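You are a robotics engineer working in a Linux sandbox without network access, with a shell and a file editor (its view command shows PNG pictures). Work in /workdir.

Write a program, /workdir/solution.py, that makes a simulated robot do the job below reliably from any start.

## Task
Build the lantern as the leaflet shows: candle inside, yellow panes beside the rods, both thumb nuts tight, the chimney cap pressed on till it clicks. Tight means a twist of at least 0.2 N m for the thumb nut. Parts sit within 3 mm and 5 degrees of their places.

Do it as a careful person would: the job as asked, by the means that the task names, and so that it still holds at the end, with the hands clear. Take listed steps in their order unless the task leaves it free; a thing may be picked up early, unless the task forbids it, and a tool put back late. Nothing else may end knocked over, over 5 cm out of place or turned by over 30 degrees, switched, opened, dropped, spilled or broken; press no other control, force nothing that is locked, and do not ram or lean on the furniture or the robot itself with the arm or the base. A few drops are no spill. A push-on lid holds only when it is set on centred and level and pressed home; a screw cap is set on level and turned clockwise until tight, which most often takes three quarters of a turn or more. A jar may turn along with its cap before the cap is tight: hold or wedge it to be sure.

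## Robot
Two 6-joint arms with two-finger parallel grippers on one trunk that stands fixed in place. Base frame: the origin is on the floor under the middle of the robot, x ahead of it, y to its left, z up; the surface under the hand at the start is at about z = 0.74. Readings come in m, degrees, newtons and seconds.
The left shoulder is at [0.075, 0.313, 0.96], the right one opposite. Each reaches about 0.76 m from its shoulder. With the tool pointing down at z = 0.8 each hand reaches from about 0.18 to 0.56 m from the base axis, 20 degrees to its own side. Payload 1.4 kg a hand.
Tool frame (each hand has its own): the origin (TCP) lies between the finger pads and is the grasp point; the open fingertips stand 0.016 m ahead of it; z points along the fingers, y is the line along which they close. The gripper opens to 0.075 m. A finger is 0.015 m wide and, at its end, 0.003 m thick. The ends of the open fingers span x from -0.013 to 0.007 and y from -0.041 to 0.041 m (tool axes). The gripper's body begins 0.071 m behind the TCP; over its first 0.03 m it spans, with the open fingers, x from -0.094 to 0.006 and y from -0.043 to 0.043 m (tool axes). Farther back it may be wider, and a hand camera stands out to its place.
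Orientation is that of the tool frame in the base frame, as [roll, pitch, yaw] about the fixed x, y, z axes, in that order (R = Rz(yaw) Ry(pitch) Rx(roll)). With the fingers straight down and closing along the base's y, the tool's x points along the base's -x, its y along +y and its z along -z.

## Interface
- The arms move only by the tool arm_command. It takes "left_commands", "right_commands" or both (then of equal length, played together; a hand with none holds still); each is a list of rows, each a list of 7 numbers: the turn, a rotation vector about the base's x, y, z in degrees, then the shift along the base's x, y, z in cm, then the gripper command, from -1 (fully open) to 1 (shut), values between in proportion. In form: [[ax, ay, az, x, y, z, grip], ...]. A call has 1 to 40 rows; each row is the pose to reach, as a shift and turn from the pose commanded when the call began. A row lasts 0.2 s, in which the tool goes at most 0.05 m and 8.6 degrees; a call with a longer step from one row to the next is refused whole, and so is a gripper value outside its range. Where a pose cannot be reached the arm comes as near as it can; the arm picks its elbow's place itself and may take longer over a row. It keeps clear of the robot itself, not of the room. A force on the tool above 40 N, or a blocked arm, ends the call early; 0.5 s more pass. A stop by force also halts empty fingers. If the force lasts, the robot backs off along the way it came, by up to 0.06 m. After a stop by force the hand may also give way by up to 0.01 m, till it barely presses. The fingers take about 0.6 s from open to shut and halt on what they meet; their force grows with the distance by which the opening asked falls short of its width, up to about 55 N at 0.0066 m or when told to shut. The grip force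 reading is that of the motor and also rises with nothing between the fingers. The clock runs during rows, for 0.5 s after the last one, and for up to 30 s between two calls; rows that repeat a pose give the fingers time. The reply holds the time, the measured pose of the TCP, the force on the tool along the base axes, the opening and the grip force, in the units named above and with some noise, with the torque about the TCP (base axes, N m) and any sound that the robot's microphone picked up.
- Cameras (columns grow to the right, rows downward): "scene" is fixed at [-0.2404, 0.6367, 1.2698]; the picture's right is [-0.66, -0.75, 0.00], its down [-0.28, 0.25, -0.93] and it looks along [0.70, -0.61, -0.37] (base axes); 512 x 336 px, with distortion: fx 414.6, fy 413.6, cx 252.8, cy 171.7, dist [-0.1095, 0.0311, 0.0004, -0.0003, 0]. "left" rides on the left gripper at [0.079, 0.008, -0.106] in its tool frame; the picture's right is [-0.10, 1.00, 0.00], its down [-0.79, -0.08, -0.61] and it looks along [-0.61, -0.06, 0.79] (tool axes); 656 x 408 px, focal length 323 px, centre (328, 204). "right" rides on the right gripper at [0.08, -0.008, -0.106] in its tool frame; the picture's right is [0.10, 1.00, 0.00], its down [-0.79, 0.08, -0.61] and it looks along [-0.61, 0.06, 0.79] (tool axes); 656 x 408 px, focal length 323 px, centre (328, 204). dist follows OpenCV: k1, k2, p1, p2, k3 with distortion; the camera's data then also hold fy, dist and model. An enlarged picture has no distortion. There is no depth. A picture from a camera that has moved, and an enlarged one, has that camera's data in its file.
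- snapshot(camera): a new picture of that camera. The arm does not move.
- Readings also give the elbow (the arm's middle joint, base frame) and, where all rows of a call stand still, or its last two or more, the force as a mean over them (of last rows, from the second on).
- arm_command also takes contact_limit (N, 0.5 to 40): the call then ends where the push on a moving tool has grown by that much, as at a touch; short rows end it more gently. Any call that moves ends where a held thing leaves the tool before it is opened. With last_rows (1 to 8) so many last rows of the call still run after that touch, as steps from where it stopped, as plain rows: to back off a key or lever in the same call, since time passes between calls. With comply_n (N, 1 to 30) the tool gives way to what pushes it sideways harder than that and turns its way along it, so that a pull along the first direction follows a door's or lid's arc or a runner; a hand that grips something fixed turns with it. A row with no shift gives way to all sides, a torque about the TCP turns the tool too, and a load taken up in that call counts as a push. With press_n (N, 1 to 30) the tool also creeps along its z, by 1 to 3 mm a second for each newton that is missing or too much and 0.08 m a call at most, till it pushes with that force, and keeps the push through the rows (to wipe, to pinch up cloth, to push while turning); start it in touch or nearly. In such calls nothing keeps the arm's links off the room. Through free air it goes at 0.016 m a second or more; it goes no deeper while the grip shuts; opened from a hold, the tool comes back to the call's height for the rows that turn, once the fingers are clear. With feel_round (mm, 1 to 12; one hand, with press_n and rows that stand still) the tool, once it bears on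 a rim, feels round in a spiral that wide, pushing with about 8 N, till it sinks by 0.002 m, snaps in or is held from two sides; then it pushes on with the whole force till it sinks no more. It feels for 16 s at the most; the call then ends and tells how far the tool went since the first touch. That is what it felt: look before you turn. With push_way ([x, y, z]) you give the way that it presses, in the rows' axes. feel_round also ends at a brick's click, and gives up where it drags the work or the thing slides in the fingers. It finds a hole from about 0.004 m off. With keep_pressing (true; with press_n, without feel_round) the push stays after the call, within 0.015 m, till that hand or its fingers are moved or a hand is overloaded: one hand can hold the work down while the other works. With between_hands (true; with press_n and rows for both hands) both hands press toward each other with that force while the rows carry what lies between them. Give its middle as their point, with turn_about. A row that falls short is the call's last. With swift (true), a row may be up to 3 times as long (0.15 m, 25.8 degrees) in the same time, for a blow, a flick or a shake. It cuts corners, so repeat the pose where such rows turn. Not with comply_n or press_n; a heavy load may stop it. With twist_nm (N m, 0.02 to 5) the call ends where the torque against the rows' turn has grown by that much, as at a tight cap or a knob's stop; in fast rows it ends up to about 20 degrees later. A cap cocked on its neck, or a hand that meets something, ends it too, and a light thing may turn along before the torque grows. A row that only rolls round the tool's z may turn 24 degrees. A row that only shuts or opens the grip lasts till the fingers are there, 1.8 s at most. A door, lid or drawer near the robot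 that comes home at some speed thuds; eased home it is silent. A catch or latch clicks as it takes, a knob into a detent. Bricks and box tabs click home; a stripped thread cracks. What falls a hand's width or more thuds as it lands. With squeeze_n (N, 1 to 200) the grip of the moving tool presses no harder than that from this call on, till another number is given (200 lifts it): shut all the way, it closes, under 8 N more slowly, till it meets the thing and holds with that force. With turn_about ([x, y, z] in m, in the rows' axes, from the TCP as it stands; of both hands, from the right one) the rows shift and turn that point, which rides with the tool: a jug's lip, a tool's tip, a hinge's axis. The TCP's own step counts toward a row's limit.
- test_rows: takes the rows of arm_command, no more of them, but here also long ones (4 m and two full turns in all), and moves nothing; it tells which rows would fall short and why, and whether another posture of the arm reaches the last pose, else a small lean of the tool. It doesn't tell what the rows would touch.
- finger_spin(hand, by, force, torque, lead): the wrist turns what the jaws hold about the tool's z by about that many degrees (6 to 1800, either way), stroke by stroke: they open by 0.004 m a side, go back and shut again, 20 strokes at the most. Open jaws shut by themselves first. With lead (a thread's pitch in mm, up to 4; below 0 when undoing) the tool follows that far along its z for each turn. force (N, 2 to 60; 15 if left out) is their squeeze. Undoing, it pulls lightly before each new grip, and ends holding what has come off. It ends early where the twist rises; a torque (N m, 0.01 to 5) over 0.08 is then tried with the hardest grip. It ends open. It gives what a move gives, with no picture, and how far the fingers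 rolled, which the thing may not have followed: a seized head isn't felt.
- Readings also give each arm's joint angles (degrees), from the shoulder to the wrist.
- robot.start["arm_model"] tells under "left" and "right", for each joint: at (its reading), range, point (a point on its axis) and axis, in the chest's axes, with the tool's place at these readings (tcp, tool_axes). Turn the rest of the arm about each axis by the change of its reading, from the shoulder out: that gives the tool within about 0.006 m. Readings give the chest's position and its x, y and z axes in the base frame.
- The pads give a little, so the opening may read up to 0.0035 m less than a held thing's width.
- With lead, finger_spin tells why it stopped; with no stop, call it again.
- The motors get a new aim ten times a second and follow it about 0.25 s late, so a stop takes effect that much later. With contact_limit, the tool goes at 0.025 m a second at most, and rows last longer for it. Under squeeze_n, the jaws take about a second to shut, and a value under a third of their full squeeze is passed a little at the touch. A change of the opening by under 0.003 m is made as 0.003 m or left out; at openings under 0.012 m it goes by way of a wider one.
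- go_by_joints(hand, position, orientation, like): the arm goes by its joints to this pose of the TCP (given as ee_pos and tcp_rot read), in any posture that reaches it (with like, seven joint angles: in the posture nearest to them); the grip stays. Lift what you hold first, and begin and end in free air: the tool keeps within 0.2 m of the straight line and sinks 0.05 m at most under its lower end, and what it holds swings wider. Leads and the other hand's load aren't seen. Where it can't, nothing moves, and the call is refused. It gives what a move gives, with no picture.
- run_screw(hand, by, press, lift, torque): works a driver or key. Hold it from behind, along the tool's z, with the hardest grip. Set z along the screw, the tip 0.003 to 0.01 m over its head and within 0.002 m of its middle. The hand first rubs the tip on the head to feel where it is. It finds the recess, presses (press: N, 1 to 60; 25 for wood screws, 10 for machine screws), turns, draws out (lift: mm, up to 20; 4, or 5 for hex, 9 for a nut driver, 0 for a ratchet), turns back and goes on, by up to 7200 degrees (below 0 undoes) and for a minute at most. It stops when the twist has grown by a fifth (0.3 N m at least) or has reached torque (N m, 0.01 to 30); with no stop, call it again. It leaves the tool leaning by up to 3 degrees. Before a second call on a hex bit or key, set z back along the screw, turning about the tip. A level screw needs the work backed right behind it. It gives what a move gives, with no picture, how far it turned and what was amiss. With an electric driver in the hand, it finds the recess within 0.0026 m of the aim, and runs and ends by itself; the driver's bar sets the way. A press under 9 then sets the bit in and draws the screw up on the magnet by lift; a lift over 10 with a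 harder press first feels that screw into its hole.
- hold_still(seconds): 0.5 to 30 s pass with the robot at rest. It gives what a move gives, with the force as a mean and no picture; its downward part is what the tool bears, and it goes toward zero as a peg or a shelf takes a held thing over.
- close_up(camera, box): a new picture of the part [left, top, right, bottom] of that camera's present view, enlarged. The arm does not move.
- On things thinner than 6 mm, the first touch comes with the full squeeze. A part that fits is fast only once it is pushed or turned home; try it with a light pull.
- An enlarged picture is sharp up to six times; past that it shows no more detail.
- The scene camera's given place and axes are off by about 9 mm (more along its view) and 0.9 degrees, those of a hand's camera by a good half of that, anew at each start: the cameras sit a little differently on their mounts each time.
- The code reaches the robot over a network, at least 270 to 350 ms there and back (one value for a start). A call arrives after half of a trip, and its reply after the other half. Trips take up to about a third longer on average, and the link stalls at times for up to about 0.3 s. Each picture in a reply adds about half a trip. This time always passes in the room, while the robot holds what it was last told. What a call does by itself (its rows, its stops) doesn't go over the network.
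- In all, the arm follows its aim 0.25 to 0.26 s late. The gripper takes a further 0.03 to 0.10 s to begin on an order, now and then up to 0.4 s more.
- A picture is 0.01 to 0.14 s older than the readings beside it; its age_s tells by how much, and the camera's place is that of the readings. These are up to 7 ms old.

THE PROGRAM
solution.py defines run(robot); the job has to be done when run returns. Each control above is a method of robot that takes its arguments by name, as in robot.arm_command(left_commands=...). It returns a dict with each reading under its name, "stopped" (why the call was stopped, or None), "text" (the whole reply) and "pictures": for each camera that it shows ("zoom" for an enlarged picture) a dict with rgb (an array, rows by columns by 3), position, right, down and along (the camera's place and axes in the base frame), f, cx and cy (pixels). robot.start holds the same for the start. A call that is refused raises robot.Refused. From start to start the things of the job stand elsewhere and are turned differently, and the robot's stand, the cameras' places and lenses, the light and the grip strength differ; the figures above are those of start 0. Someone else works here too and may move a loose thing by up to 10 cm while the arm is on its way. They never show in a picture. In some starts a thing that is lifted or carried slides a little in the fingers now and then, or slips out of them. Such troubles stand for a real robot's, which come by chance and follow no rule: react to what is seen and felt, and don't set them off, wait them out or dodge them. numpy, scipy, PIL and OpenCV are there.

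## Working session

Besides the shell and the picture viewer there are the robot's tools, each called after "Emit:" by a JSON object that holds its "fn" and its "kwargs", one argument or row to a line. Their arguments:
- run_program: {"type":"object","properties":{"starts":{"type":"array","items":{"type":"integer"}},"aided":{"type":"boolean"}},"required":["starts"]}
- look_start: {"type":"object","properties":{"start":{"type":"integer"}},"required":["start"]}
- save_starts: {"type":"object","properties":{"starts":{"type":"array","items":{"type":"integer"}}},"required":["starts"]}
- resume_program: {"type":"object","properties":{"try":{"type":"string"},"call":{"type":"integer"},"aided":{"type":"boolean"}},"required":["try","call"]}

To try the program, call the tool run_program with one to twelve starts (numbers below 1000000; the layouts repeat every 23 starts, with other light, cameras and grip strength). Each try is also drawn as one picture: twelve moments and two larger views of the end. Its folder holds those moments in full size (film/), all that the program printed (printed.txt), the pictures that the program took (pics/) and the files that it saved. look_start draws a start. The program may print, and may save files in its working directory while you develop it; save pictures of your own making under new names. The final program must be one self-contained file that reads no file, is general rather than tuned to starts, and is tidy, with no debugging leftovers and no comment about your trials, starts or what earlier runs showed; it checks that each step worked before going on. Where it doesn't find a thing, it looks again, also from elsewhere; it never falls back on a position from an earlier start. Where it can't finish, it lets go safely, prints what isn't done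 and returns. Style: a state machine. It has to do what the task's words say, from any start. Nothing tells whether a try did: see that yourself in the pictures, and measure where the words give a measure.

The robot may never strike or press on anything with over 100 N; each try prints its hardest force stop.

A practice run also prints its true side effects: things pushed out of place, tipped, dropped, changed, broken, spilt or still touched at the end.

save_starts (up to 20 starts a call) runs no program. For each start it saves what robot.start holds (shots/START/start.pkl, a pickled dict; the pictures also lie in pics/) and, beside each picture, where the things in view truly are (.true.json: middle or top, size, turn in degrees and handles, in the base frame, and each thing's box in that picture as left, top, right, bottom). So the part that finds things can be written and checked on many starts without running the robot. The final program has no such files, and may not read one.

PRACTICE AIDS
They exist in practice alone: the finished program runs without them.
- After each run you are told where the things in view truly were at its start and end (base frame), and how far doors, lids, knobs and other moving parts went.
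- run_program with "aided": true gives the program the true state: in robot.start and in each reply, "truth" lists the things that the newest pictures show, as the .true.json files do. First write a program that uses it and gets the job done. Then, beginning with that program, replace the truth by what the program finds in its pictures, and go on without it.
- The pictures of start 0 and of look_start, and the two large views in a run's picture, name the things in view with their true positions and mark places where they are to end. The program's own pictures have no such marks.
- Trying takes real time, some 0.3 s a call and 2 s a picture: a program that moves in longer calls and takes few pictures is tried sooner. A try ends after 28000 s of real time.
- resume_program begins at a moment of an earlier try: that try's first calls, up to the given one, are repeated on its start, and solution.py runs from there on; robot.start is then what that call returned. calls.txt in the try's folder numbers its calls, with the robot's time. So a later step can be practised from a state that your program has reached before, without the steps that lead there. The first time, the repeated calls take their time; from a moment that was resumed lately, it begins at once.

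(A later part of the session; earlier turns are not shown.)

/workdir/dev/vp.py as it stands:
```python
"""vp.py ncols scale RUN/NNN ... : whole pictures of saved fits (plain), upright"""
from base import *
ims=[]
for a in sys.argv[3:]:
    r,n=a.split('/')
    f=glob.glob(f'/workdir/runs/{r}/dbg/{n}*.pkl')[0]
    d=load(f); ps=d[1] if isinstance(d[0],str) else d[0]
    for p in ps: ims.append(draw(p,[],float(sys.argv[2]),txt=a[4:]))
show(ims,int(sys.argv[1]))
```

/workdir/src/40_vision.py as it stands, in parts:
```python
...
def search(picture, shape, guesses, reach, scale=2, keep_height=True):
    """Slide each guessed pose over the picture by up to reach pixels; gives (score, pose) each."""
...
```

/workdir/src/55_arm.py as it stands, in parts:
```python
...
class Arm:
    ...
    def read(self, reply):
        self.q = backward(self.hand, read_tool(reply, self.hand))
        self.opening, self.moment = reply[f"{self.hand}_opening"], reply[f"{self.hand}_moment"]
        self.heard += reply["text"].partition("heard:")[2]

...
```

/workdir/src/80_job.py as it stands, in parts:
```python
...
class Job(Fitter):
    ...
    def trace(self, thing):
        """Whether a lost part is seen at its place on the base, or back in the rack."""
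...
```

View /workdir/tmp/a.png

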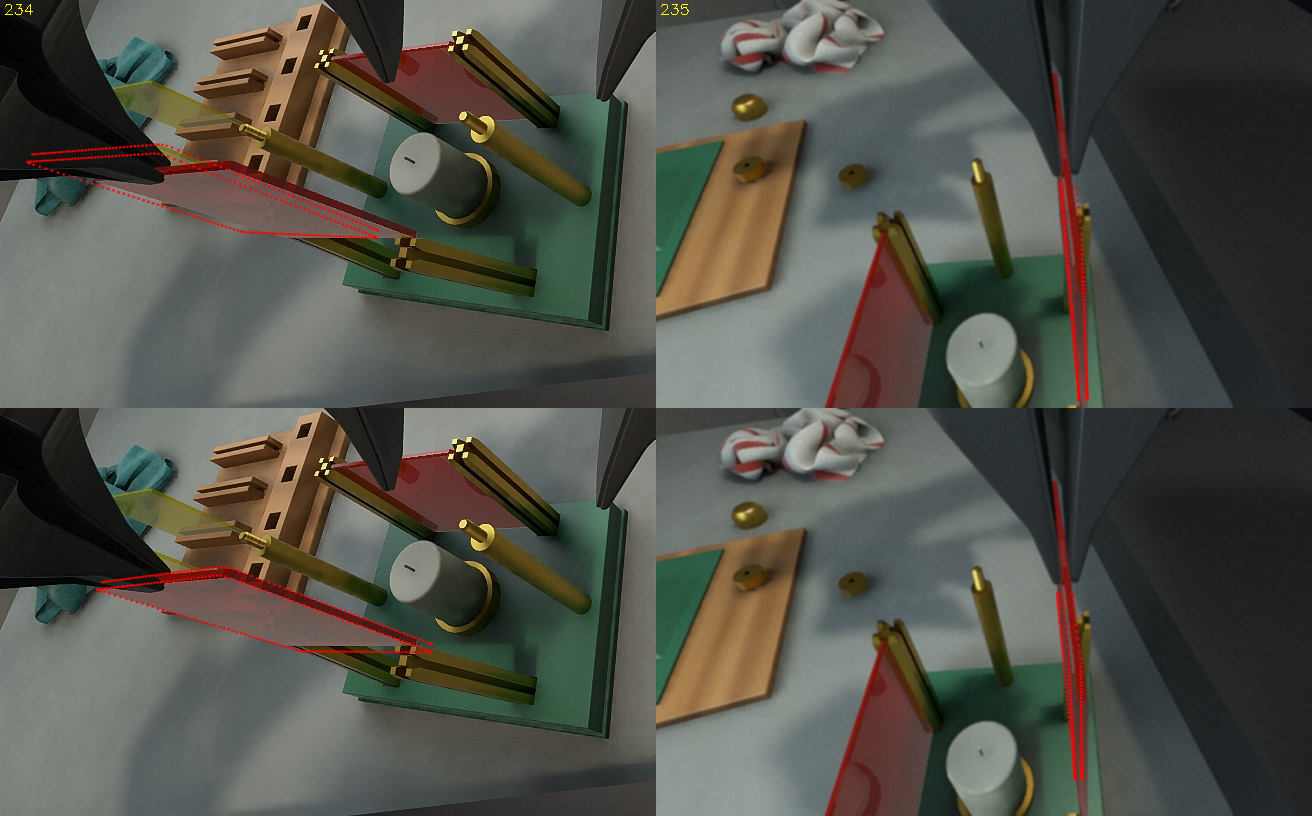

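```bash
cd /workdir/dev; cat > slides.py <<'E'
import re,glob,sys,numpy as np
rows=[]
for r in sorted(glob.glob('/workdir/runs/0[45]*_start*')):
    n=int(r.split('/')[-1][:3])
    if n not in (44,45,46,47,50,54,58) and n<59: continue
    try: L=open(r+'/trace.txt',errors='ignore').read().splitlines()
    except: continue
    rep={}
    for l in open(r+'/replies.txt',errors='ignore'):
        m=re.match(r'#(\d+) ',l)
        if m: rep[int(m[1])]=l
    cur=None
    for l in L:
        m=re.match(r'(\d+) t\S+ ===== fetch (.*)',l)
        if m: cur=dict(name=m[2].strip(),run=r.split('/')[-1]); continue
        if cur is None: continue
        m=re.match(r'(\d+) t\S+ shut ',l)
        if m: cur['shut']=int(m[1])
        m=re.match(r'(\d+) t\S+ observe .* share (\S+) n \d+ \[\[.*?\] yaw .*?\] \[(.*?)\]',l)
        if m and 'shut' in cur:
            st=np.array(m[3].split(),float); k=cur['shut']
            hand='left' if 'left_commands' in rep[k] else 'right'
            def op(c):
                while 'opening' not in rep[c]: c-=1
                return float(re.search(hand+r'_opening: (\S+)',rep[c])[1])*1e3,float(re.search(hand+r'_gripper_force: (\S+)',rep[c])[1])
            rows.append((cur['name'],cur['run'],k,float(m[2]),st,op(k),op(k+1),op(int(m[1])))); cur=None
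for name in ('candle','post','pane','roof','nut','cap'):
    R=[x for x in rows if name in x[0]]
    d=np.array([np.linalg.norm(x[4][:3]) for x in R])
    print(name,len(R),'pct',np.percentile(d,[50,90,95,100]).round(1))
    if name=='pane':
        print(' opening drop at lift',np.unique(np.round([x[5][0]-x[6][0] for x in R],1),return_counts=True), np.unique(np.round([x[5][0]-x[7][0] for x in R],1),return_counts=True))
    for x in R:
        if np.linalg.norm(x[4][:3])>5.5 or np.abs(x[4][3:]).max()>4 and name in('pane','post'): print('   ',x[1:4],x[4],*x[5:])
E
python3 slides.py
```

```text
candle 34 pct [0.9 1.6 1.8 1.8]
post 137 pct [ 1.1  1.9  3.2 19.1]
    ('046_start227', 131, 0.91) [ -0.11   4.92 -18.49   2.31  -0.8    0.12] (13.299999999999999, 54.5) (12.9, 55.1) (12.9, 54.9)
    ('046_start229', 180, 0.9) [-5.73 -0.    0.2  -0.03  2.69 -0.02] (13.2, 58.3) (13.2, 57.7) (13.2, 57.9)
pane 129 pct [ 1.7  3.3  4.8 22.7]
 opening drop at lift (array([0. , 0.3, 0.4]), array([127,   1,   1])) (array([0. , 0.3, 0.4]), array([127,   1,   1]))
    ('046_start227', 258, 0.94) [  7.43  -0.09 -21.43   0.15  -1.11   0.1 ] (2.7, 28.2) (2.3, 22.8) (2.3, 22.7)
    ('047_start251', 287, 0.79) [ 0.38  0.48 -8.57 -0.2  -2.32 -0.06] (2.5, 26.6) (2.5, 23.0) (2.5, 22.6)
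    ('054_start305', 306, 0.93) [  0.58   0.14 -11.82  -0.04  -0.53  -0.2 ] (2.7, 26.4) (2.7, 23.1) (2.7, 22.9)
    ('058_start316', 272, 0.92) [  0.84  -0.93 -10.55  -0.19  -0.46   0.32] (2.5, 25.6) (2.5, 25.6) (2.5, 25.6)
    ('058_start317', 231, 0.86) [ 1.03 -0.35 -9.76 -0.   -0.33  0.29] (2.7, 24.7) (2.4, 23.6) (2.4, 23.8)
    ('058_start317', 310, 0.97) [ 5.18  1.   -3.15  0.2  -2.05  0.56] (2.7, 24.4) (2.7, 24.1) (2.7, 24.5)
roof 32 pct [1.9 2.9 6.  8. ]
    ('047_start237', 332, 0.93) [-2.23  0.39 -5.52  0.2   0.3   0.59] (29.3, 49.8) (29.3, 49.8) (29.3, 49.8)
    ('047_start251', 372, 0.94) [ 7.27 -0.67 -3.29 -0.3  -2.96  6.43] (29.3, 52.4) (29.3, 51.9) (29.3, 52.4)
    ('054_start303', 321, 0.97) [-1.14 -0.6  -5.94 -1.13  0.23 -0.01] (29.4, 57.0) (29.4, 57.1) (29.1, 55.8)
nut 65 pct [1.1 2.2 2.5 2.9]
cap 36 pct [0.8 1.7 1.9 2.5]
```

```bash
cd /workdir; grep -a -n "fetch nut" runs/058_start310/trace.txt | head -3; awk '$1>=335 && $1<=475' runs/058_start310/trace.txt | grep -av " anchor share 0.[89]" | cut -c1-210
```

```text
310:351 t765/1021/52 ===== fetch nut
335 t732 shut 0.0292 [-0.52  0.44 -0.35  0.05 -0.17  0.04]
336 t734/973/46 ===== insert 
340 t745 anchor share 0.00 n 0 [[285.7 -16.5 740. ] yaw -88.3 lean 0.0] [0. 0. 0. 0. 0. 0.] 
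340 t745 observe roof share 0.97 n 909 [[280.6 -24.4 894.7] yaw 91.8 lean 1.7] [-2.53  0.77 -1.16  0.17  0.24 -0.22]  
341 t751 poised [-2.7152 -3.3869 -3.9333]
342 t754 poised [-0.2454 -0.573  -0.1057]
343 t756 lowered [-0.6875 -0.6685  4.2512] [0.0, 0.2, 0.02, 0.12, 0.03, -0.05]
345 t756 observe roof share 0.97 n 885 [[284.8 -17.4 874.6] yaw 91.7 lean 0.3] [-0.22  0.17  0.01  0.02 -0.12  0.04]  
346 t760 pushed [-0.3403 -0.155  -1.1332] [0.01, -0.42, -0.37, 0.66, 0.04, 0.09]
346 t760/1013/52 ===== leave 
351 t765 observe roof share 0.96 n 1066 [[286.6 -16.9 869.5] yaw 91.7 lean 0.2] [-0.46 -0.87 -0.75  0.02 -0.17  0.01]  
351 t765/1021/52 ===== choose 
351 t765/1021/52 ===== fetch nut
353 t773 refresh nut share 0.88 n 146 [[ 391.8 -305.3  738.8] yaw -0.1 lean 0.3] [-6.39  0.63 -0.28  0.1   0.1  -0.05]
354 t778 at grasp [-0.33 -0.35  0.13 -0.14 -0.11 -0.23]
356 t781 shut 0.0247 [-0.22 -0.12  0.15  0.03 -0.1   0.07]
357 t783/1037/53 ===== insert 
361 t792 observe nut share 0.97 n 72 [[282.8  63.  901.9] yaw -58.2 lean 0.7] [-0.88  0.24  0.17 -0.17  0.18 -0.  ]  
362 t797 poised [-0.121   0.1204  0.5629]
364 t804 circled [ 1.187   0.4645 11.7708]
365 t809 circled [ 1.5721  0.7459 11.6303]
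366 t814 circled [ 2.3629  0.5022 11.6423]
367 t815 lowered [ 0.6491  2.0035 11.6706] [-0.02, -0.74, -0.95, 0.82, 0.22, 0.48]
369 t815 observe nut share 0.98 n 67 [[283.6  65.4 886.5] yaw -57.9 lean 1.0] [ 0.09 -0.63  0.28  0.04 -0.11 -0.  ]  
371 t821 poised [ 0.838  -0.3118  0.8217]
372 t824 poised [-0.2617 -0.4896 -1.1165]
373 t826 lowered [-0.7429  0.7703  7.4401] [-0.15, -0.45, -0.4, 0.57, 0.64, 0.27]
375 t826 observe nut share 0.97 n 65 [[283.9  62.7 882.7] yaw -58.2 lean 13.2] [  2.2   -0.06   1.12  -0.07 -13.88  -0.03]  
377 t835 poised [1.4206 1.7917 1.5425]
378 t838 poised [1.1196 1.7075 1.7512]
379 t841 poised [1.5428 1.477  1.3262]
381 t848 circled [ 3.583   3.0735 11.9453]
382 t852 circled [ 3.3102  2.1456 11.9598]
383 t857 circled [ 3.8024  1.5129 11.9864]
384 t859 lowered [ 1.6991  2.8459 11.6076] [-0.21, -0.8, -0.61, 0.31, 0.77, 0.21]
385 t859 anchor share 0.73 n 670 [[284.9 -14.3 741.2] yaw -88.5 lean 0.2] [-2.05 -1.16  1.21  0.08  0.16 -0.16] 
386 t859 observe nut share 0.96 n 68 [[287.3  67.5 885.9] yaw -58.3 lean 1.3] [ 0.05  1.38  0.37 -0.09 -0.03  0.  ]  
388 t870 poised [ 2.8327  1.0149 -0.4181]
389 t873 poised [1.6692 0.707  0.7085]
390 t876 poised [0.7009 1.0189 1.1793]
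392 t883 circled [ 4.4978  3.1645 12.1063]
393 t888 circled [ 4.6854  2.5137 12.2711]
394 t892 circled [ 4.5712  2.2981 12.1225]
395 t894 lowered [ 3.1005  3.7613 11.7832] [-0.14, -0.77, -0.75, 0.05, 0.48, 0.35]
396 t894 anchor share 0.75 n 658 [[284.1 -13.7 741.3] yaw -88.6 lean 0.4] [-2.67 -1.49  1.29  0.33  0.21 -0.21] 
397 t894 observe nut share 0.99 n 68 [[286.8  67.8 885.9] yaw -58.2 lean 1.5] [-0.22  0.01  0.09 -0.1  -0.18 -0.  ]  
399 t905 poised [ 2.8635  1.4158 -0.1839]
400 t908 poised [1.1943 1.0079 1.2424]
401 t911 poised [0.5338 1.2103 1.3821]
403 t918 circled [ 3.7973  2.8675 12.1388]
404 t923 circled [ 4.2172  2.9821 12.0063]
405 t928 circled [ 5.0709  2.0767 12.2304]
406 t929 lowered [ 3.156   4.1469 12.182 ] [-0.11, -0.71, -0.94, 0.21, 0.47, 0.19]
407 t929 anchor share 0.74 n 654 [[283.7 -14.  741. ] yaw -88.6 lean 0.3] [-2.41 -1.7   0.99  0.3   0.13 -0.21] 
408 t929 observe nut share 0.99 n 69 [[286.5  68.1 886.5] yaw -58.3 lean 1.4] [-0.14  0.09  0.33 -0.06 -0.14 -0.  ]  
410 t940 poised [1.7504 1.7577 0.9732]
411 t943 poised [1.5467 1.6592 1.0741]
412 t946 poised [1.379  1.3679 1.411 ]
414 t953 circled [ 5.0014  1.8158 12.6594]
415 t958 circled [ 5.1788  1.7901 12.6989]
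416 t963 circled [ 5.3824  2.1248 12.5761]
417 t964 lowered [ 2.8129  4.073  12.2276] [-0.07, -0.63, -1.11, 0.41, 0.44, 0.45]
418 t964 anchor share 0.76 n 645 [[283.1 -13.9 740.9] yaw -88.6 lean 0.3] [-2.56 -2.    0.92  0.2   0.19 -0.19] 
419 t964 observe nut share 1.00 n 69 [[285.9  68.2 886.5] yaw -58.0 lean 1.6] [-0.25  0.16  0.19  0.04  0.05  0.  ]  
421 t975 poised [ 3.4592  1.8358 -1.7678]
422 t978 poised [ 3.1481  1.5165 -1.6242]
423 t982 poised [ 2.8523  1.3438 -0.5537]
423 t982 lowered [ 2.8523  1.3438 15.9463] [-0.08, 0.0, 0.16, -0.89, -0.16, 0.08]
424 t982 anchor share 0.77 n 667 [[282.3 -13.2 741. ] yaw -88.6 lean 0.3] [-3.37 -2.45  1.03  0.03  0.3  -0.17] 
425 t982 observe nut share 0.98 n 69 [[286.   65.8 889.4] yaw -58.4 lean 0.8] [-0.39  0.74 -0.64 -0.01 -0.19 -0.  ]  
426 t991 poised [2.3663 1.4447 0.9039]
427 t994 poised [2.2805 1.3855 1.6291]
428 t997 poised [1.7478 1.1774 1.8782]
430 t1004 circled [ 2.2521  1.5212 18.4472]
431 t1009 circled [ 2.6448  1.1839 18.2783]
432 t1014 circled [ 3.0832  1.0072 18.4542]
433 t1015 lowered [ 1.5601  1.5941 18.2348] [-0.2, -1.07, -1.89, 2.28, 0.47, 0.15]
433 t1015 TROUBLE insert the nut does not go home
433 t1015/1659/85 ===== recover 
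433 t1015/1659/85 ===== find 
433 t1015/1659/85 ===== insert 
437 t1020 anchor share 0.74 n 452 [[291.3  -8.6 741. ] yaw -88.4 lean 0.8] [-7.82  6.92  0.95  0.17  0.81 -0.04] 
437 t1020 observe nut share 0.56 n 74 [[257.5  45.6 895.6] yaw -58.2 lean 5.0] [ 1.88 -6.85 -0.75  0.48 -0.58 -0.  ]  
437 t1020 TROUBLE insert the nut is not seen in the fingers
437 t1020/1685/92 ===== recover 
437 t1020/1685/92 ===== find 
437 t1020/1685/92 ===== insert 
439 t1030 anchor share 0.71 n 638 [[282.6 -15.3 740.8] yaw -88.9 lean 0.2] [-1.34 -2.    0.84  0.16  0.14 -0.53] 
440 t1030 anchor share 0.77 n 451 [[292.6  -8.6 740.8] yaw -88.5 lean 1.0] [-7.82  8.17  0.84  0.54  0.89 -0.07] 
440 t1030 observe nut share 0.71 n 63 [[255.4  43.8 893.7] yaw -58.2 lean 4.6] [ 2.22 -9.28 -2.83  0.93 -0.51 -0.  ]  
441 t1040 poised [-34.5127 -21.7346   1.838 ]
442 t1044 poised [ 3.8101  0.6262 -8.0226]
443 t1047 poised [ 0.098  -0.5957 -2.9975]
445 t1054 circled [-0.008   1.5508  9.7313]
446 t1058 circled [1.5509 0.5977 9.291 ]
447 t1063 circled [ 3.9774 -1.4527  8.9725]
448 t1065 lowered [1.6886 0.2952 9.0938] [-0.43, -0.66, -0.29, 0.36, 0.74, 0.27]
450 t1065 observe nut share 0.50 n 70 [[288.   67.7 885.6] yaw -58.5 lean 1.4] [-1.54  5.89  2.84 -0.64  0.55 -0.01]  
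450 t1065 TROUBLE insert the nut is not seen in the fingers
450 t1065/1798/103 ===== recover 
451 t1071/1804/103 ===== find 
451 t1071/1804/103 ===== insert 
455 t1074 observe nut share 0.45 n 75 [[285.3  67.1 901.5] yaw -58.6 lean 0.4] [-1.3   4.86  2.68 -0.56 -0.16  0.  ]  
455 t1074 TROUBLE insert the nut is not seen in the fingers
455 t1074/1819/109 ===== recover 
455 t1074/1819/109 ===== find 
455 t1074/1819/109 ===== insert 
458 t1084 observe nut share 0.98 n 71 [[287.1  69.2 902.3] yaw -58.6 lean 0.9] [-2.12  7.6   3.27 -0.84  0.33 -0.  ]  
459 t1092 poised [1.6587 2.4735 2.9482]
460 t1095 poised [1.8599 2.2587 2.8384]
461 t1098 poised [1.9989 2.2551 2.4259]
461 t1098 lowered [ 1.9989  2.2551 18.9259] [0.01, -0.26, -0.05, -0.58, 0.03, -0.08]
463 t1098 observe nut share 0.85 n 71 [[283.2  65.7 892.1] yaw -58.5 lean 1.0] [-0.15 -0.42 -0.72  0.14 -0.06 -0.  ]  
464 t1107 poised [1.009  1.5768 1.1207]
465 t1110 poised [0.9461 1.0105 1.0766]
466 t1113 poised [0.9044 1.2797 1.2364]
468 t1120 circled [ 4.7125  2.2131 11.7603]
469 t1125 circled [ 4.7155  2.1114 11.7597]
470 t1130 circled [ 4.4428  2.5221 11.9635]
471 t1131 lowered [ 3.4749  3.9709 11.814 ] [-0.14, -0.54, -1.15, 0.41, 0.45, 0.19]
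473 t1131 observe nut share 0.86 n 68 [[285.2  67.5 886.5] yaw -58.3 lean 1.5] [0.03 0.17 0.57 0.01 0.17 0.  ]  
475 t1142 poised [ 3.2078 -1.0034 -4.2763]
```

```bash
cd /workdir/dev; ls ../runs/058_start310/dbg | awk -F_ '$1>=358 && $1<=440' | xargs; grep -a -E "^#(35[89]|36[0-7]|37[0-3]|37[6-9]|38[0-4]) " ../runs/058_start310/replies.txt | sed -e 's/left_ee.*right_ee_pos/right_ee_pos/' -e 's/| chest.*//' | cut -c1-330; python3 vp.py 2 0.9 058_start310/361_obs 058_start310/375_obs 058_start310/425_obs
```

```text
360_anchor.pkl 361_anchor.pkl 361_observe_nut.pkl 368_anchor.pkl 369_anchor.pkl 369_observe_nut.pkl 374_anchor.pkl 375_anchor.pkl 375_observe_nut.pkl 385_anchor.pkl 386_anchor.pkl 386_observe_nut.pkl 396_anchor.pkl 397_anchor.pkl 397_observe_nut.pkl 407_anchor.pkl 408_anchor.pkl 408_observe_nut.pkl 418_anchor.pkl 419_anchor.pkl 419_observe_nut.pkl 424_anchor.pkl 425_anchor.pkl 425_observe_nut.pkl 436_anchor.pkl 437_anchor.pkl 437_observe_nut.pkl 439_anchor.pkl 440_anchor.pkl 440_observe_nut.pkl
#358 arm_command {'left_commands': 11} t: 787.7 | right_ee_pos: [0.3944, -0.3132, 0.7951] | right_tcp_rot: [-178.4, -4.6, -179.8] | right_force: [1.0, -0.4, -1.8] | right_moment: [-0.01, -0.02, 0.02] | right_opening: 0.0247 | right_gripper_force: 28.3 | right_joint angles: [-1.3, 38.6, 0.0, 97.6, 48.4, 91.7, -1.5]
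#359 arm_command {'right_commands': 17} t: 792.4 | right_ee_pos: [0.2951, 0.0425, 0.9172] | right_tcp_rot: [-176.4, 2.2, 122.4] | right_force: [-1.7, -4.1, -1.8] | right_moment: [0.03, 0.01, 0.05] | right_opening: 0.0247 | right_gripper_force: 28.3 | right_joint angles: [50.2, 33.6, 0.0, 75.1, 75.5, 91.0, 107.9]
#360 close_up {'camera': 'left', 'box': [117.28104415121183, 0.0, 379.68104415121184, 163.20000000000002]} 2.50 times; it has an f, cx and cy of its own
#361 close_up {'camera': 'right', 'box': [14.12804615579887, 0.0, 548.5374220862304, 332.37656307868303]} 1.23 times; it has an f, cx and cy of its own
#362 arm_command {'right_commands': 12} t: 797.1 | right_ee_pos: [0.2956, 0.0434, 0.9065] | right_tcp_rot: [-176.2, 2.8, 122.2] | right_force: [-0.1, -0.3, -0.2] | right_moment: [0.01, -0.02, -0.02] | right_opening: 0.0247 | right_gripper_force: 28.3 | right_joint angles: [50.4, 34.5, 0.0, 76.0, 74.0, 91.5, 108.3]
#363 arm_command {'right_commands': 6} t: 799.1 | right_ee_pos: [0.2952, 0.0435, 0.901] | right_tcp_rot: [-176.6, 2.3, 122.3] | right_force: [2.3, 2.0, 7.2] | right_moment: [0.02, -0.05, -0.06] | right_opening: 0.0247 | right_gripper_force: 28.0 | right_joint angles: [50.3, 34.0, 0.0, 78.0, 71.9, 91.2, 108.1]
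#364 arm_command {'right_commands': 20} t: 803.9 | right_ee_pos: [0.2967, 0.0436, 0.9009] | right_tcp_rot: [-177.0, 2.4, 122.2] | right_force: [-2.6, -1.2, 0.6] | right_moment: [0.06, -0.03, -0.03] | right_opening: 0.0247 | right_gripper_force: 27.6 | right_joint angles: [50.2, 33.9, 0.0, 78.1, 71.5, 91.3, 108.2]
#365 arm_command {'right_commands': 20} t: 808.8 | right_ee_pos: [0.2971, 0.0439, 0.9008] | right_tcp_rot: [-176.9, 2.4, 122.4] | right_force: [-3.7, -3.2, 0.0] | right_moment: [-0.01, -0.05, -0.01] | right_opening: 0.0247 | right_gripper_force: 27.7 | right_joint angles: [50.2, 34.2, 0.0, 77.8, 71.7, 91.3, 107.9]
#366 arm_command {'right_commands': 20} t: 813.6 | right_ee_pos: [0.2978, 0.0436, 0.9007] | right_tcp_rot: [-177.2, 2.3, 122.4] | right_force: [-3.1, -2.1, 1.5] | right_moment: [0.06, -0.06, -0.06] | right_opening: 0.0247 | right_gripper_force: 27.5 | right_joint angles: [50.1, 34.0, 0.0, 78.1, 71.3, 91.4, 107.8]
#367 arm_command {'right_commands': 3} t: 815.1 | right_ee_pos: [0.2962, 0.0451, 0.9008] | right_tcp_rot: [-177.1, 2.4, 122.7] | right_force: [0.3, -1.2, 5.9] | right_moment: [0.1, -0.06, -0.01] | right_opening: 0.0247 | right_gripper_force: 27.8 | right_joint angles: [50.4, 34.0, 0.0, 78.1, 71.4, 91.4, 107.9]
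#370 arm_command {'right_commands': 4} t: 817.9 | right_ee_pos: [0.297, 0.0445, 0.9087] | right_tcp_rot: [-177.0, 2.4, 122.5] | right_force: [-1.4, -1.6, -1.6] | right_moment: [0.03, -0.04, 0.03] | right_opening: 0.0247 | right_gripper_force: 27.7 | right_joint angles: [50.3, 33.9, 0.0, 76.4, 73.3, 91.4, 107.9]
#371 arm_command {'right_commands': 11} t: 820.9 | right_ee_pos: [0.297, 0.0433, 0.9059] | right_tcp_rot: [-176.5, 3.0, 122.2] | right_force: [-0.9, -0.7, 0.1] | right_moment: [0.02, 0.01, 0.01] | right_opening: 0.0247 | right_gripper_force: 27.6 | right_joint angles: [50.3, 34.4, 0.0, 76.2, 73.6, 91.7, 108.3]
#372 arm_command {'right_commands': 11} t: 824.0 | right_ee_pos: [0.296, 0.0432, 0.9041] | right_tcp_rot: [-176.1, 3.0, 122.5] | right_force: [1.1, 0.2, -0.2] | right_moment: [-0.01, 0.06, 0.0] | right_opening: 0.0247 | right_gripper_force: 28.2 | right_joint angles: [50.4, 34.7, 0.0, 76.1, 73.7, 91.6, 108.1]
#373 arm_command {'right_commands': 6} t: 826.5 | right_ee_pos: [0.2956, 0.0444, 0.8959] | right_tcp_rot: [-176.3, 2.2, 122.4] | right_force: [0.3, -0.9, 3.0] | right_moment: [-0.04, 0.0, -0.03] | right_opening: 0.0236 | right_gripper_force: 28.9 | right_joint angles: [50.3, 34.7, 0.0, 78.1, 71.3, 91.0, 108.0]
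#376 arm_command {'right_commands': 4} t: 830.0 | right_ee_pos: [0.2953, 0.0441, 0.906] | right_tcp_rot: [-176.0, 2.3, 122.5] | right_force: [-0.3, -0.5, -2.3] | right_moment: [0.06, 0.01, 0.01] | right_opening: 0.0236 | right_gripper_force: 28.9 | right_joint angles: [50.3, 34.6, 0.0, 75.9, 74.0, 91.0, 107.9]
#377 arm_command {'right_commands': 19} t: 834.7 | right_ee_pos: [0.2978, 0.0458, 0.9031] | right_tcp_rot: [-176.5, -11.6, 121.2] | right_force: [0.7, 0.4, 0.7] | right_moment: [-0.06, 0.04, 0.04] | right_opening: 0.0236 | right_gripper_force: 28.9 | right_joint angles: [44.9, 31.7, 0.0, 84.3, 64.7, 77.9, 103.3]
#378 arm_command {'right_commands': 11} t: 837.7 | right_ee_pos: [0.2975, 0.0457, 0.9033] | right_tcp_rot: [-176.6, -11.7, 121.5] | right_force: [1.9, 1.0, 0.8] | right_moment: [-0.17, -0.01, 0.04] | right_opening: 0.0235 | right_gripper_force: 28.8 | right_joint angles: [44.9, 31.6, 0.0, 84.5, 64.5, 77.8, 103.0]
#379 arm_command {'right_commands': 11} t: 840.7 | right_ee_pos: [0.2979, 0.0455, 0.9029] | right_tcp_rot: [-176.5, -11.5, 121.2] | right_force: [0.5, 0.8, 0.6] | right_moment: [-0.13, -0.07, 0.03] | right_opening: 0.0235 | right_gripper_force: 29.3 | right_joint angles: [44.9, 31.7, 0.0, 84.4, 64.6, 78.0, 103.3]
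#380 arm_command {'right_commands': 6} t: 842.8 | right_ee_pos: [0.2991, 0.048, 0.8967] | right_tcp_rot: [-176.8, -12.4, 121.1] | right_force: [1.6, 0.9, 5.5] | right_moment: [-0.02, -0.06, 0.03] | right_opening: 0.0235 | right_gripper_force: 28.9 | right_joint angles: [44.8, 32.2, 0.0, 85.4, 62.7, 77.2, 103.3]
#381 arm_command {'right_commands': 20} t: 847.6 | right_ee_pos: [0.2999, 0.047, 0.8966] | right_tcp_rot: [-177.2, -12.4, 120.8] | right_force: [-1.6, -1.9, 2.0] | right_moment: [0.12, -0.02, -0.04] | right_opening: 0.0235 | right_gripper_force: 28.9 | right_joint angles: [44.6, 31.7, 0.0, 86.1, 61.9, 77.3, 103.5]
#382 arm_command {'right_commands': 20} t: 852.4 | right_ee_pos: [0.2996, 0.0461, 0.8967] | right_tcp_rot: [-177.2, -12.3, 121.3] | right_force: [-6.4, -5.2, 0.0] | right_moment: [0.03, -0.1, -0.01] | right_opening: 0.0235 | right_gripper_force: 28.3 | right_joint angles: [44.6, 31.7, 0.0, 86.1, 62.1, 77.4, 103.0]
#383 arm_command {'right_commands': 20} t: 857.3 | right_ee_pos: [0.3001, 0.0455, 0.8968] | right_tcp_rot: [-177.0, -12.4, 121.4] | right_force: [-3.5, -1.0, 1.0] | right_moment: [0.07, -0.05, 0.0] | right_opening: 0.0235 | right_gripper_force: 28.7 | right_joint angles: [44.4, 31.9, 0.0, 85.8, 62.5, 77.3, 102.7]
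#384 arm_command {'right_commands': 3} t: 858.9 | right_ee_pos: [0.2981, 0.0468, 0.8964] | right_tcp_rot: [-177.0, -12.4, 121.4] | right_force: [-4.8, -6.4, 3.5] | right_moment: [0.12, -0.14, 0.06] | right_opening: 0.0235 | right_gripper_force: 28.4 | right_joint angles: [44.8, 31.8, 0.0, 86.1, 62.3, 77.3, 103.0]
```

View /workdir/tmp/a.png

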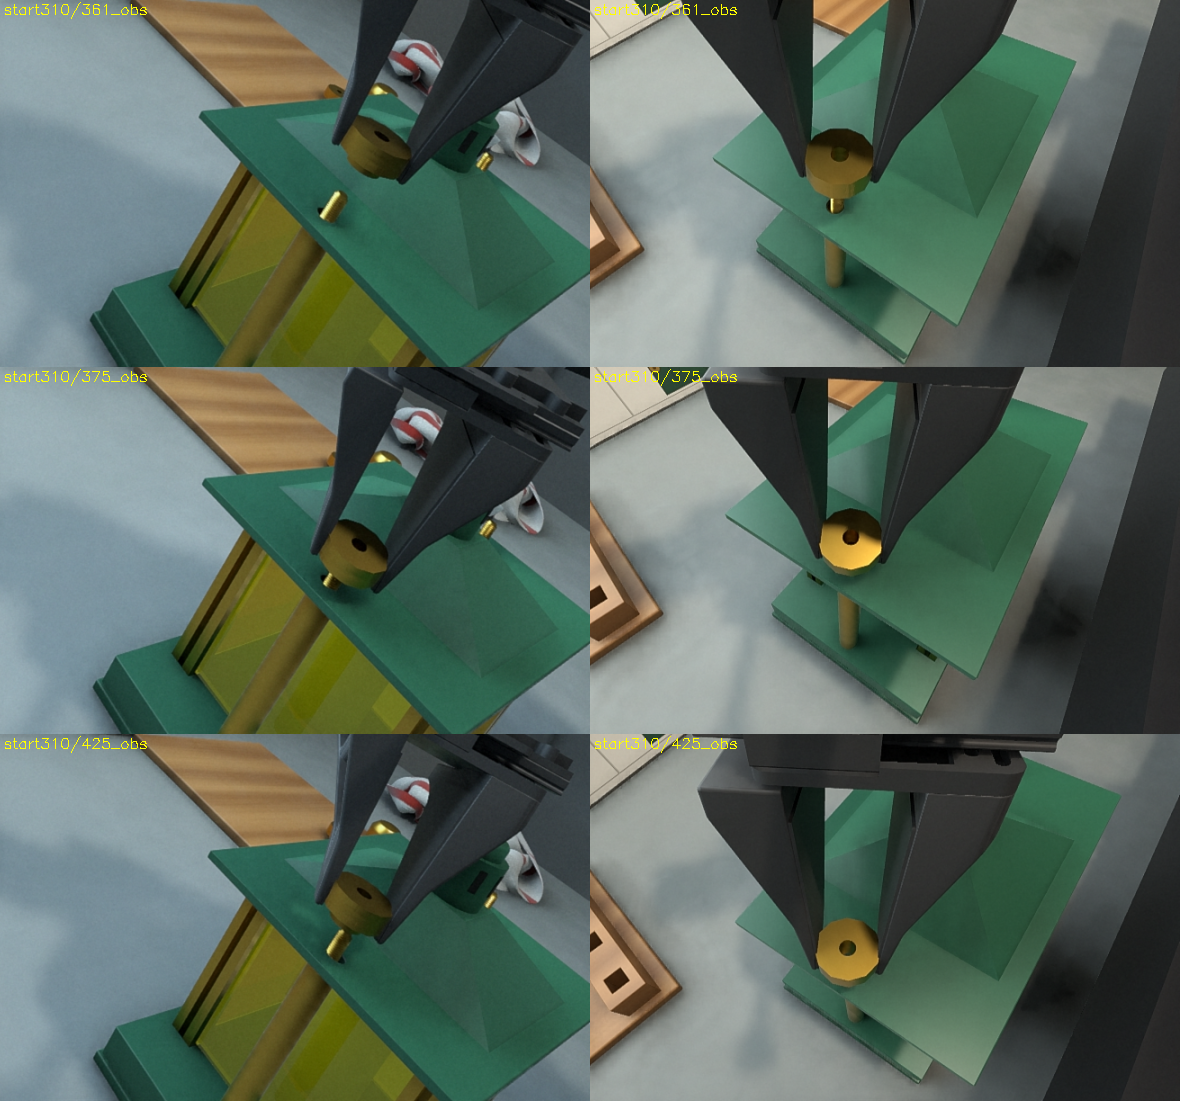

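```bash
cd /workdir; tail -12 runs/058_start310/trace.txt | cut -c1-200; tail -5 runs/058_start310/printed.txt; cat dev/nb.py dev/nb2.py dev/tries.py
```

```text
1440 t4172 poised [-0.0305  1.1351 -0.7097]
1441 t4175 poised [-0.5768  0.93   -1.0412]
1442 t4178 poised [ 0.1621  1.0302 -0.5146]
1444 t4185 circled [ 3.4552  1.2108 13.369 ]
1445 t4190 circled [ 4.362   0.7536 13.3027]
1446 t4195 circled [ 4.351   0.8733 13.2577]
1447 t4197 lowered [ 2.0955  2.209  13.1662] [-0.11, -0.92, -1.01, 0.9, 0.28, 0.2]
1447 t4197 TROUBLE insert the nut does not go home
1447 t4197/9912/629 ===== recover 
1448 t4198/9915/629 ===== find 
1448 t4198/9915/629 ===== insert 
1450 t4205 END
insert: the nut does not go home
insert: the nut does not go home
give_up: no room to put the nut down
Not done: nut, nut, cap
                                                                                                                                                                                                                                                                                                                                                                                                                                                                                                                                                                                                                                                                                                                                                                                                                                                                                                                                                                                                                                                                                                                                                                                                                                                                                                                                                                                                                                                                                                                                                                                                                                                         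                                                                                                                                                                                                                                                                                                                                                                                                                                                                                                                                                                                                                                                                                                                                                                                                                                                                                                                                           
from base import *
import re
def cases():
    for d in sorted(glob.glob('/workdir/runs/04[67]_*')+glob.glob('/workdir/runs/05[04-9]_*')+glob.glob('/workdir/runs/06*')):
        obs=[];low=None;n=0
        for l in open(d+'/trace.txt',errors='ignore'):
            if '===== fetch nut' in l: obs=[];n=0;ck=l.split()[0]
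            if 'observe nut' in l: obs.append(l.split()[0])
            if ' lowered ' in l: low=vec(*map(float,re.findall(r'\[([^\]]*)\]',l)[0].split()));n+=1
            if '===== tighten' in l and len(obs)>1: yield d,obs,low,n,l.split()[0]
def get(d,k): return load(glob.glob(f'{d}/dbg/{int(k):03d}_observe_nut*.pkl')[0])
if __name__=='__main__':
  out=[]
  for d,obs,low,n,ck in cases():
    D=[get(d,k) for k in obs[:-1]]
    later=sum((origin(x[3].pose)-origin(x[4][-1][0]) for x in D[1:]),0*Z)
    last=get(d,obs[-1]); j=load(f'{d}/ck/{ck}.pkl')
    bias=low*MM-later
    print(d[-12:],n,(bias*1e3).round(1)[:2],'engaged',(j.offset(j.part,j.place)*1e3).round(1),j.part.parent.hand)
    out.append((d,obs[0],bias,n,j.base.pose@j.place))
  pickle.dump(out,open('/workdir/tmp/nb.pkl','wb'))
from base import *
import re
for d in sorted(glob.glob('/workdir/runs/05[04]_*')):
    R={}
    for l in open(d+'/replies.txt',errors='ignore'):
        m=re.match(r'#(\d+) .*right_ee_pos: \[([^\]]*)\]',l)
        if m: R[int(m[1])]=vec(*map(float,m[2].split(',')))
    part=None; out=[]; last=None
    for l in open(d+'/trace.txt',errors='ignore'):
        if '===== fetch' in l: part=l.split('fetch')[1].strip()
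        if part!='nut': continue
        if ' poised ' in l: last=int(l.split()[0]),vec(*map(float,re.findall(r'\[([^\]]*)\]',l)[0].split()))
        elif last and (' circled ' in l or ' lowered ' in l):
            k,p=last; last=None
            if k+1 in R:
                e=p+(R[k+1]-R[k])*1e3; out.append(f"{'L' if R[k][1]>0 else 'R'}({e[0]:.1f},{e[1]:.1f}){'*' if e[2]<-7 else ''}")
    print(d[-12:],' '.join(out[:42]))
import glob,sys,re,collections
tot=collections.defaultdict(list)
for d in sorted(sum((glob.glob(f'/workdir/runs/{p}_*') for p in sys.argv[1:]),[])):
    part=None; out=[]; 
    for l in open(d+'/trace.txt',errors='ignore'):
        if '===== fetch' in l: part=l.split('fetch')[1].strip(); out.append([part,0])
        if ' lowered ' in l and out:
            z=float(re.findall(r'\[([^\]]*)\]',l)[0].split()[2]); entry={'post':18,'candle':10,'roof':15.7,'nut':12,'cap':9.5}.get(part,106)
            if z>entry-5: out[-1][1]+=1
    for p,n in out: tot[p].append(n)
    print(d.split('/')[-1],' '.join(f'{p[0]}{n}' for p,n in out))
for p,v in tot.items(): print(p,sorted(collections.Counter(v).items()))
```

```bash
cd /workdir; cat src/20_kinematics.py src/50_calibration.py
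```

```text
# ---------------------------------------------------------------- arm kinematics

ROOTS = {"left": vec(0.06, 0.3, 0.96), "right": vec(0.06, -0.3, 0.96)}
SHOULDER_OUT, UPPER_ARM, FOREARM, WRIST_DROP = 0.02, 0.264, vec(0.245, 0, 0.06), 0.0739
WRIST_TO_TCP = vec(0.044, 0, 0.1663)
FINGERS_DOWN = np.diag([-1.0, 1.0, -1.0])
JOINT_LOW, JOINT_HIGH = vec(-84, -25, 30, -87, -87, -117), vec(84, 105, 150, 87, 87, 117)
JOINT_STRIDE = vec(3.5, 3.5, 4, 5, 6, 7)
JOINT_SPRING = np.radians(vec(80, 80, 80, 20, 10, 10))


def tool_axes(yaw, tilt=0.0):
    """Fingers down with the camera behind them, then tipped forward and turned to a heading."""
    return turn(Z * yaw) @ turn(-Y * tilt) @ FINGERS_DOWN


def chain(hand, q):
    """The tool's pose, and a point on and the direction of each joint's axis."""
    plane = turn(Z * q[0])
    shoulder = ROOTS[hand] + plane[:, 0] * SHOULDER_OUT
    elbow = shoulder + toward(q[0], 90 - q[1]) * UPPER_ARM
    wrist = elbow + plane @ turn(Y * (q[1] + q[2] - 90)) @ FOREARM
    pitched = plane @ turn(Y * (q[1] + q[2] + q[3] - 180))
    centre = wrist - pitched[:, 2] * WRIST_DROP
    rolled = pitched @ turn(X * q[4])
    R = rolled @ turn(Z * q[5]) @ FINGERS_DOWN
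    points = np.array([ROOTS[hand], shoulder, elbow, wrist, centre, centre])
    axes = np.array([Z, plane[:, 1], plane[:, 1], plane[:, 1], pitched[:, 0], rolled[:, 2]])
    return pose(centre + R @ WRIST_TO_TCP, R), points, axes


def forward(hand, q):
    return chain(hand, q)[0]


def backward(hand, T):
    """Joint angles for a pose of the tool; out of reach, the elbow comes out straight."""
    centre = T[:3, 3] - T[:3, :3] @ WRIST_TO_TCP - ROOTS[hand]
    bearing = heading(centre)
    M = turn(-Z * bearing) @ T[:3, :3] @ FINGERS_DOWN
    pitch = math.atan2(M[0, 2], M[2, 2])
    out = math.hypot(centre[0], centre[1]) - SHOULDER_OUT + WRIST_DROP * math.sin(pitch)
    up = centre[2] + WRIST_DROP * math.cos(pitch)
    fore = math.hypot(FOREARM[0], FOREARM[2])
    cosine = (out ** 2 + up ** 2 - UPPER_ARM ** 2 - fore ** 2) / (2 * UPPER_ARM * fore)
    bend = math.acos(max(-1, min(1, cosine)))
    lift = math.atan2(out, up) - math.atan2(fore * math.sin(bend), UPPER_ARM + fore * math.cos(bend))
    elbow = bend + math.atan2(FOREARM[2], FOREARM[0])
    rest = (lift, elbow, pitch + math.pi - lift - elbow,
            math.asin(max(-1, min(1, -M[1, 2]))), math.atan2(M[1, 0], M[1, 1]))
    return np.r_[bearing, np.degrees(rest)]


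def joint_room(q):
    """How far the joints are from their nearest limit."""
    return float(np.minimum(q - JOINT_LOW, JOINT_HIGH - q).min())


def limbs(hand, q):
    """Points along the forearm, the wrist and the gripper's body."""
    T, points, _ = chain(hand, q)
    knots = np.vstack([points[2:5], apply(T, (-0.044, 0, -0.08))])
    return np.linspace(knots[:-1], knots[1:], 7).reshape(-1, 3)


def fold_room(hand, q):
    """How far the hand's camera stays from its own upper arm."""
    T, points, _ = chain(hand, q)
    return cdist([apply(T, (0.08, 0, -0.115))], np.linspace(*points[1:3], 14)).min() - 0.07


def joint_torques(hand, q, force, at):
    """What a force, acting at a point given in the tool's frame, puts on the joints."""
    T, points, axes = chain(hand, q)
    return (np.cross(apply(T, at) - points, force) * axes).sum(1)
# ---------------------------------------------------------------- self-calibration


class Calibration:
    """A Kalman filter that learns from pictures of the fingers and of the lantern's base
    where each tool and camera truly is for given readings, and where the base stands."""

    OFFSET, FLEX, LOCAL, ROOT, MOUNT = (np.arange(6) + 6 * k for k in range(5))
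    FIRST, PLACE = {"left": 0, "right": 30}, np.arange(60, 63)
    MEAN = np.r_[np.zeros(6), 0, 1.2, -1, 8, 13, 3, np.zeros(10), -1.1, np.zeros(7)]
    LOCAL_DOUBT = vec(0.06, 0.1, 0.1, 0.15, 0.15, 0.15)
    DOUBT = np.r_[0.15, 0.8, 0.8, 2.5, 2, 2, 0.1, 1, 2, 4, 3, 6, LOCAL_DOUBT,
                  12 * MM, 2 * MM, 3 * MM, 0.1, 0.4, 0.3, 4 * MM, 3 * MM, 5 * MM, 0.35, 0.35, 0.35]
    BACKLASH = vec(0.12, 0.04, 0.04, 0.05, 0.05, 0.05)
    HAND_CENTRE = vec(-0.04, 0, -0.12)

    def __init__(self, given_mounts):
        self.given_mounts = given_mounts
        self.x = np.r_[self.MEAN, self.MEAN, 0, 0, 0]
        self.cov = np.diag(np.r_[self.DOUBT, self.DOUBT, 0, 0, 0] ** 2)
        self.last_seen = {hand: np.zeros(6) for hand in ROOTS}

    def part(self, hand, which):
        return self.x[self.FIRST[hand] + which]

    def nearness(self, hand, q):
        """How much of the error seen in the last picture is still there in this posture."""
        return math.exp(-np.abs(q - self.last_seen[hand]).max() / 40)

    def levers(self, hand, q):
        return joint_torques(hand, q, -Z, self.HAND_CENTRE)

    def true_joints(self, hand, q):
        return (q + self.part(hand, self.OFFSET) + self.part(hand, self.FLEX) * self.levers(hand, q)
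                + self.part(hand, self.LOCAL) * self.nearness(hand, q))

    def root_error(self, hand):
        return nudged(pose(ROOTS[hand]), self.part(hand, self.ROOT)) @ pose(-ROOTS[hand])

    def tool(self, hand, q):
        return self.root_error(hand) @ forward(hand, self.true_joints(hand, q))

    def joints(self, hand, T):
        """The readings at which the tool truly has the pose T."""
        wanted = q = backward(hand, inverse(self.root_error(hand)) @ T)
        for _ in range(2):
            q = wanted - (self.true_joints(hand, q) - q)
        return q

    def mount(self, hand):
        return nudged(self.given_mounts[hand], self.part(hand, self.MOUNT))

    def camera(self, hand, q):
        return self.tool(hand, q) @ self.mount(hand)

    @property
    def pose(self):
        """Where the base stands."""
        x, y, yaw = self.x[self.PLACE]
        return flat_pose(x, y, TABLE, yaw)

    def place_base(self, T, shift=0.03, angle=10.0):
        """Start afresh with the base somewhere near T."""
        self.x[self.PLACE] = T[0, 3], T[1, 3], yaw_of(T)
        self.cov[self.PLACE], self.cov[:, self.PLACE] = 0, 0
        self.cov[self.PLACE, self.PLACE] = np.square([shift, shift, angle])

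    def learn(self, model, noise):
        """An iterated update; model gives the residual and its rates for the present state."""
        start = self.x.copy()
        for _ in range(3):
            residual, H = model()
            gain = self.cov @ H.T @ np.linalg.inv(H @ self.cov @ H.T + noise)
            self.x = start + gain @ (residual + H @ (self.x - start))
        rest = np.eye(len(start)) - gain @ H
        self.cov = rest @ self.cov @ rest.T + gain @ noise @ gain.T

    def see_fingers(self, hand, seen, info):
        """seen is the tool's pose in its camera's frame."""
        def model():
            mount, H = self.mount(hand), np.zeros((6, len(self.x)))
            H[:, self.FIRST[hand] + self.MOUNT] = -frame_rates(mount, np.eye(4))
            return step_between(inverse(mount), seen), H
        self.learn(model, covariance(info) + spread(0.2 * MM, 0.2))

    def rates(self, hand, q, T):
        """How the pose at which a camera sees T, taken to ride on the base, changes with the
        state; and the covariance that backlash adds."""
        first, H = self.FIRST[hand], np.zeros((6, len(self.x)))
        _, points, axes = chain(hand, self.true_joints(hand, q))
        joints = -turn_rates(points, axes, T)
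        H[:, first + self.OFFSET] = joints
        H[:, first + self.FLEX] = joints * self.levers(hand, q)
        H[:, first + self.LOCAL] = joints * self.nearness(hand, q)
        H[:, first + self.ROOT] = -frame_rates(pose(ROOTS[hand]), T)
        H[:, first + self.MOUNT] = -frame_rates(self.camera(hand, q), T)
        H[:, self.PLACE] = frame_rates(pose(origin(self.pose)), T)[:, [0, 1, 5]]
        return H, joints * self.BACKLASH ** 2 @ joints.T

    def doubt(self, hand, q, T):
        """The covariance of the pose at which a camera will see T."""
        H, backlash = self.rates(hand, q, T)
        return 2 * (H @ self.cov @ H.T + backlash) + spread(1 * MM, 0.25)

    def see_base(self, hand, q, seen, info):
        """seen is the base's pose in the camera's frame."""
        def model():
            residual = step_between(self.pose, self.camera(hand, q) @ seen)
            return residual, self.rates(hand, q, self.pose)[0]
        local, kept = self.FIRST[hand] + self.LOCAL, self.nearness(hand, q)
        self.x[local] *= kept
        self.cov[local] *= kept
        self.cov[:, local] *= kept
        self.cov[local, local] += (1 - kept ** 2) * self.LOCAL_DOUBT ** 2
        self.cov[self.PLACE, self.PLACE] += np.square([0.1 * MM, 0.1 * MM, 0.05])
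        self.last_seen[hand] = q
        H, backlash = self.rates(hand, q, self.pose)
        noise = covariance(info) + backlash + spread(0.25 * MM, 0.06)
        residual = model()[0]
        surprise = residual @ np.linalg.solve(H @ self.cov @ H.T + noise, residual)
        self.learn(model, noise * max(1, surprise / 12) ** 2)
        return surprise  #DBG


def covariance(info):
    return np.linalg.inv(info + np.linalg.inv(spread(0.05, 20)))


def turn_rates(points, axes, T):
    """The step of T for one degree about each of the axes, which pass through the points."""
    shifts = np.radians(np.cross(axes, origin(T) - points))
    return np.hstack([shifts @ T[:3, :3], axes @ T[:3, :3]]).T


def frame_rates(frame, T):
    """The step of T when it rides on a frame that makes a unit step."""
    axes = frame[:3, :3].T
    shifts = np.vstack([(axes @ T[:3, :3]).T, np.zeros((3, 3))])
    return np.hstack([shifts, turn_rates(np.tile(origin(frame), (3, 1)), axes, T)])
```

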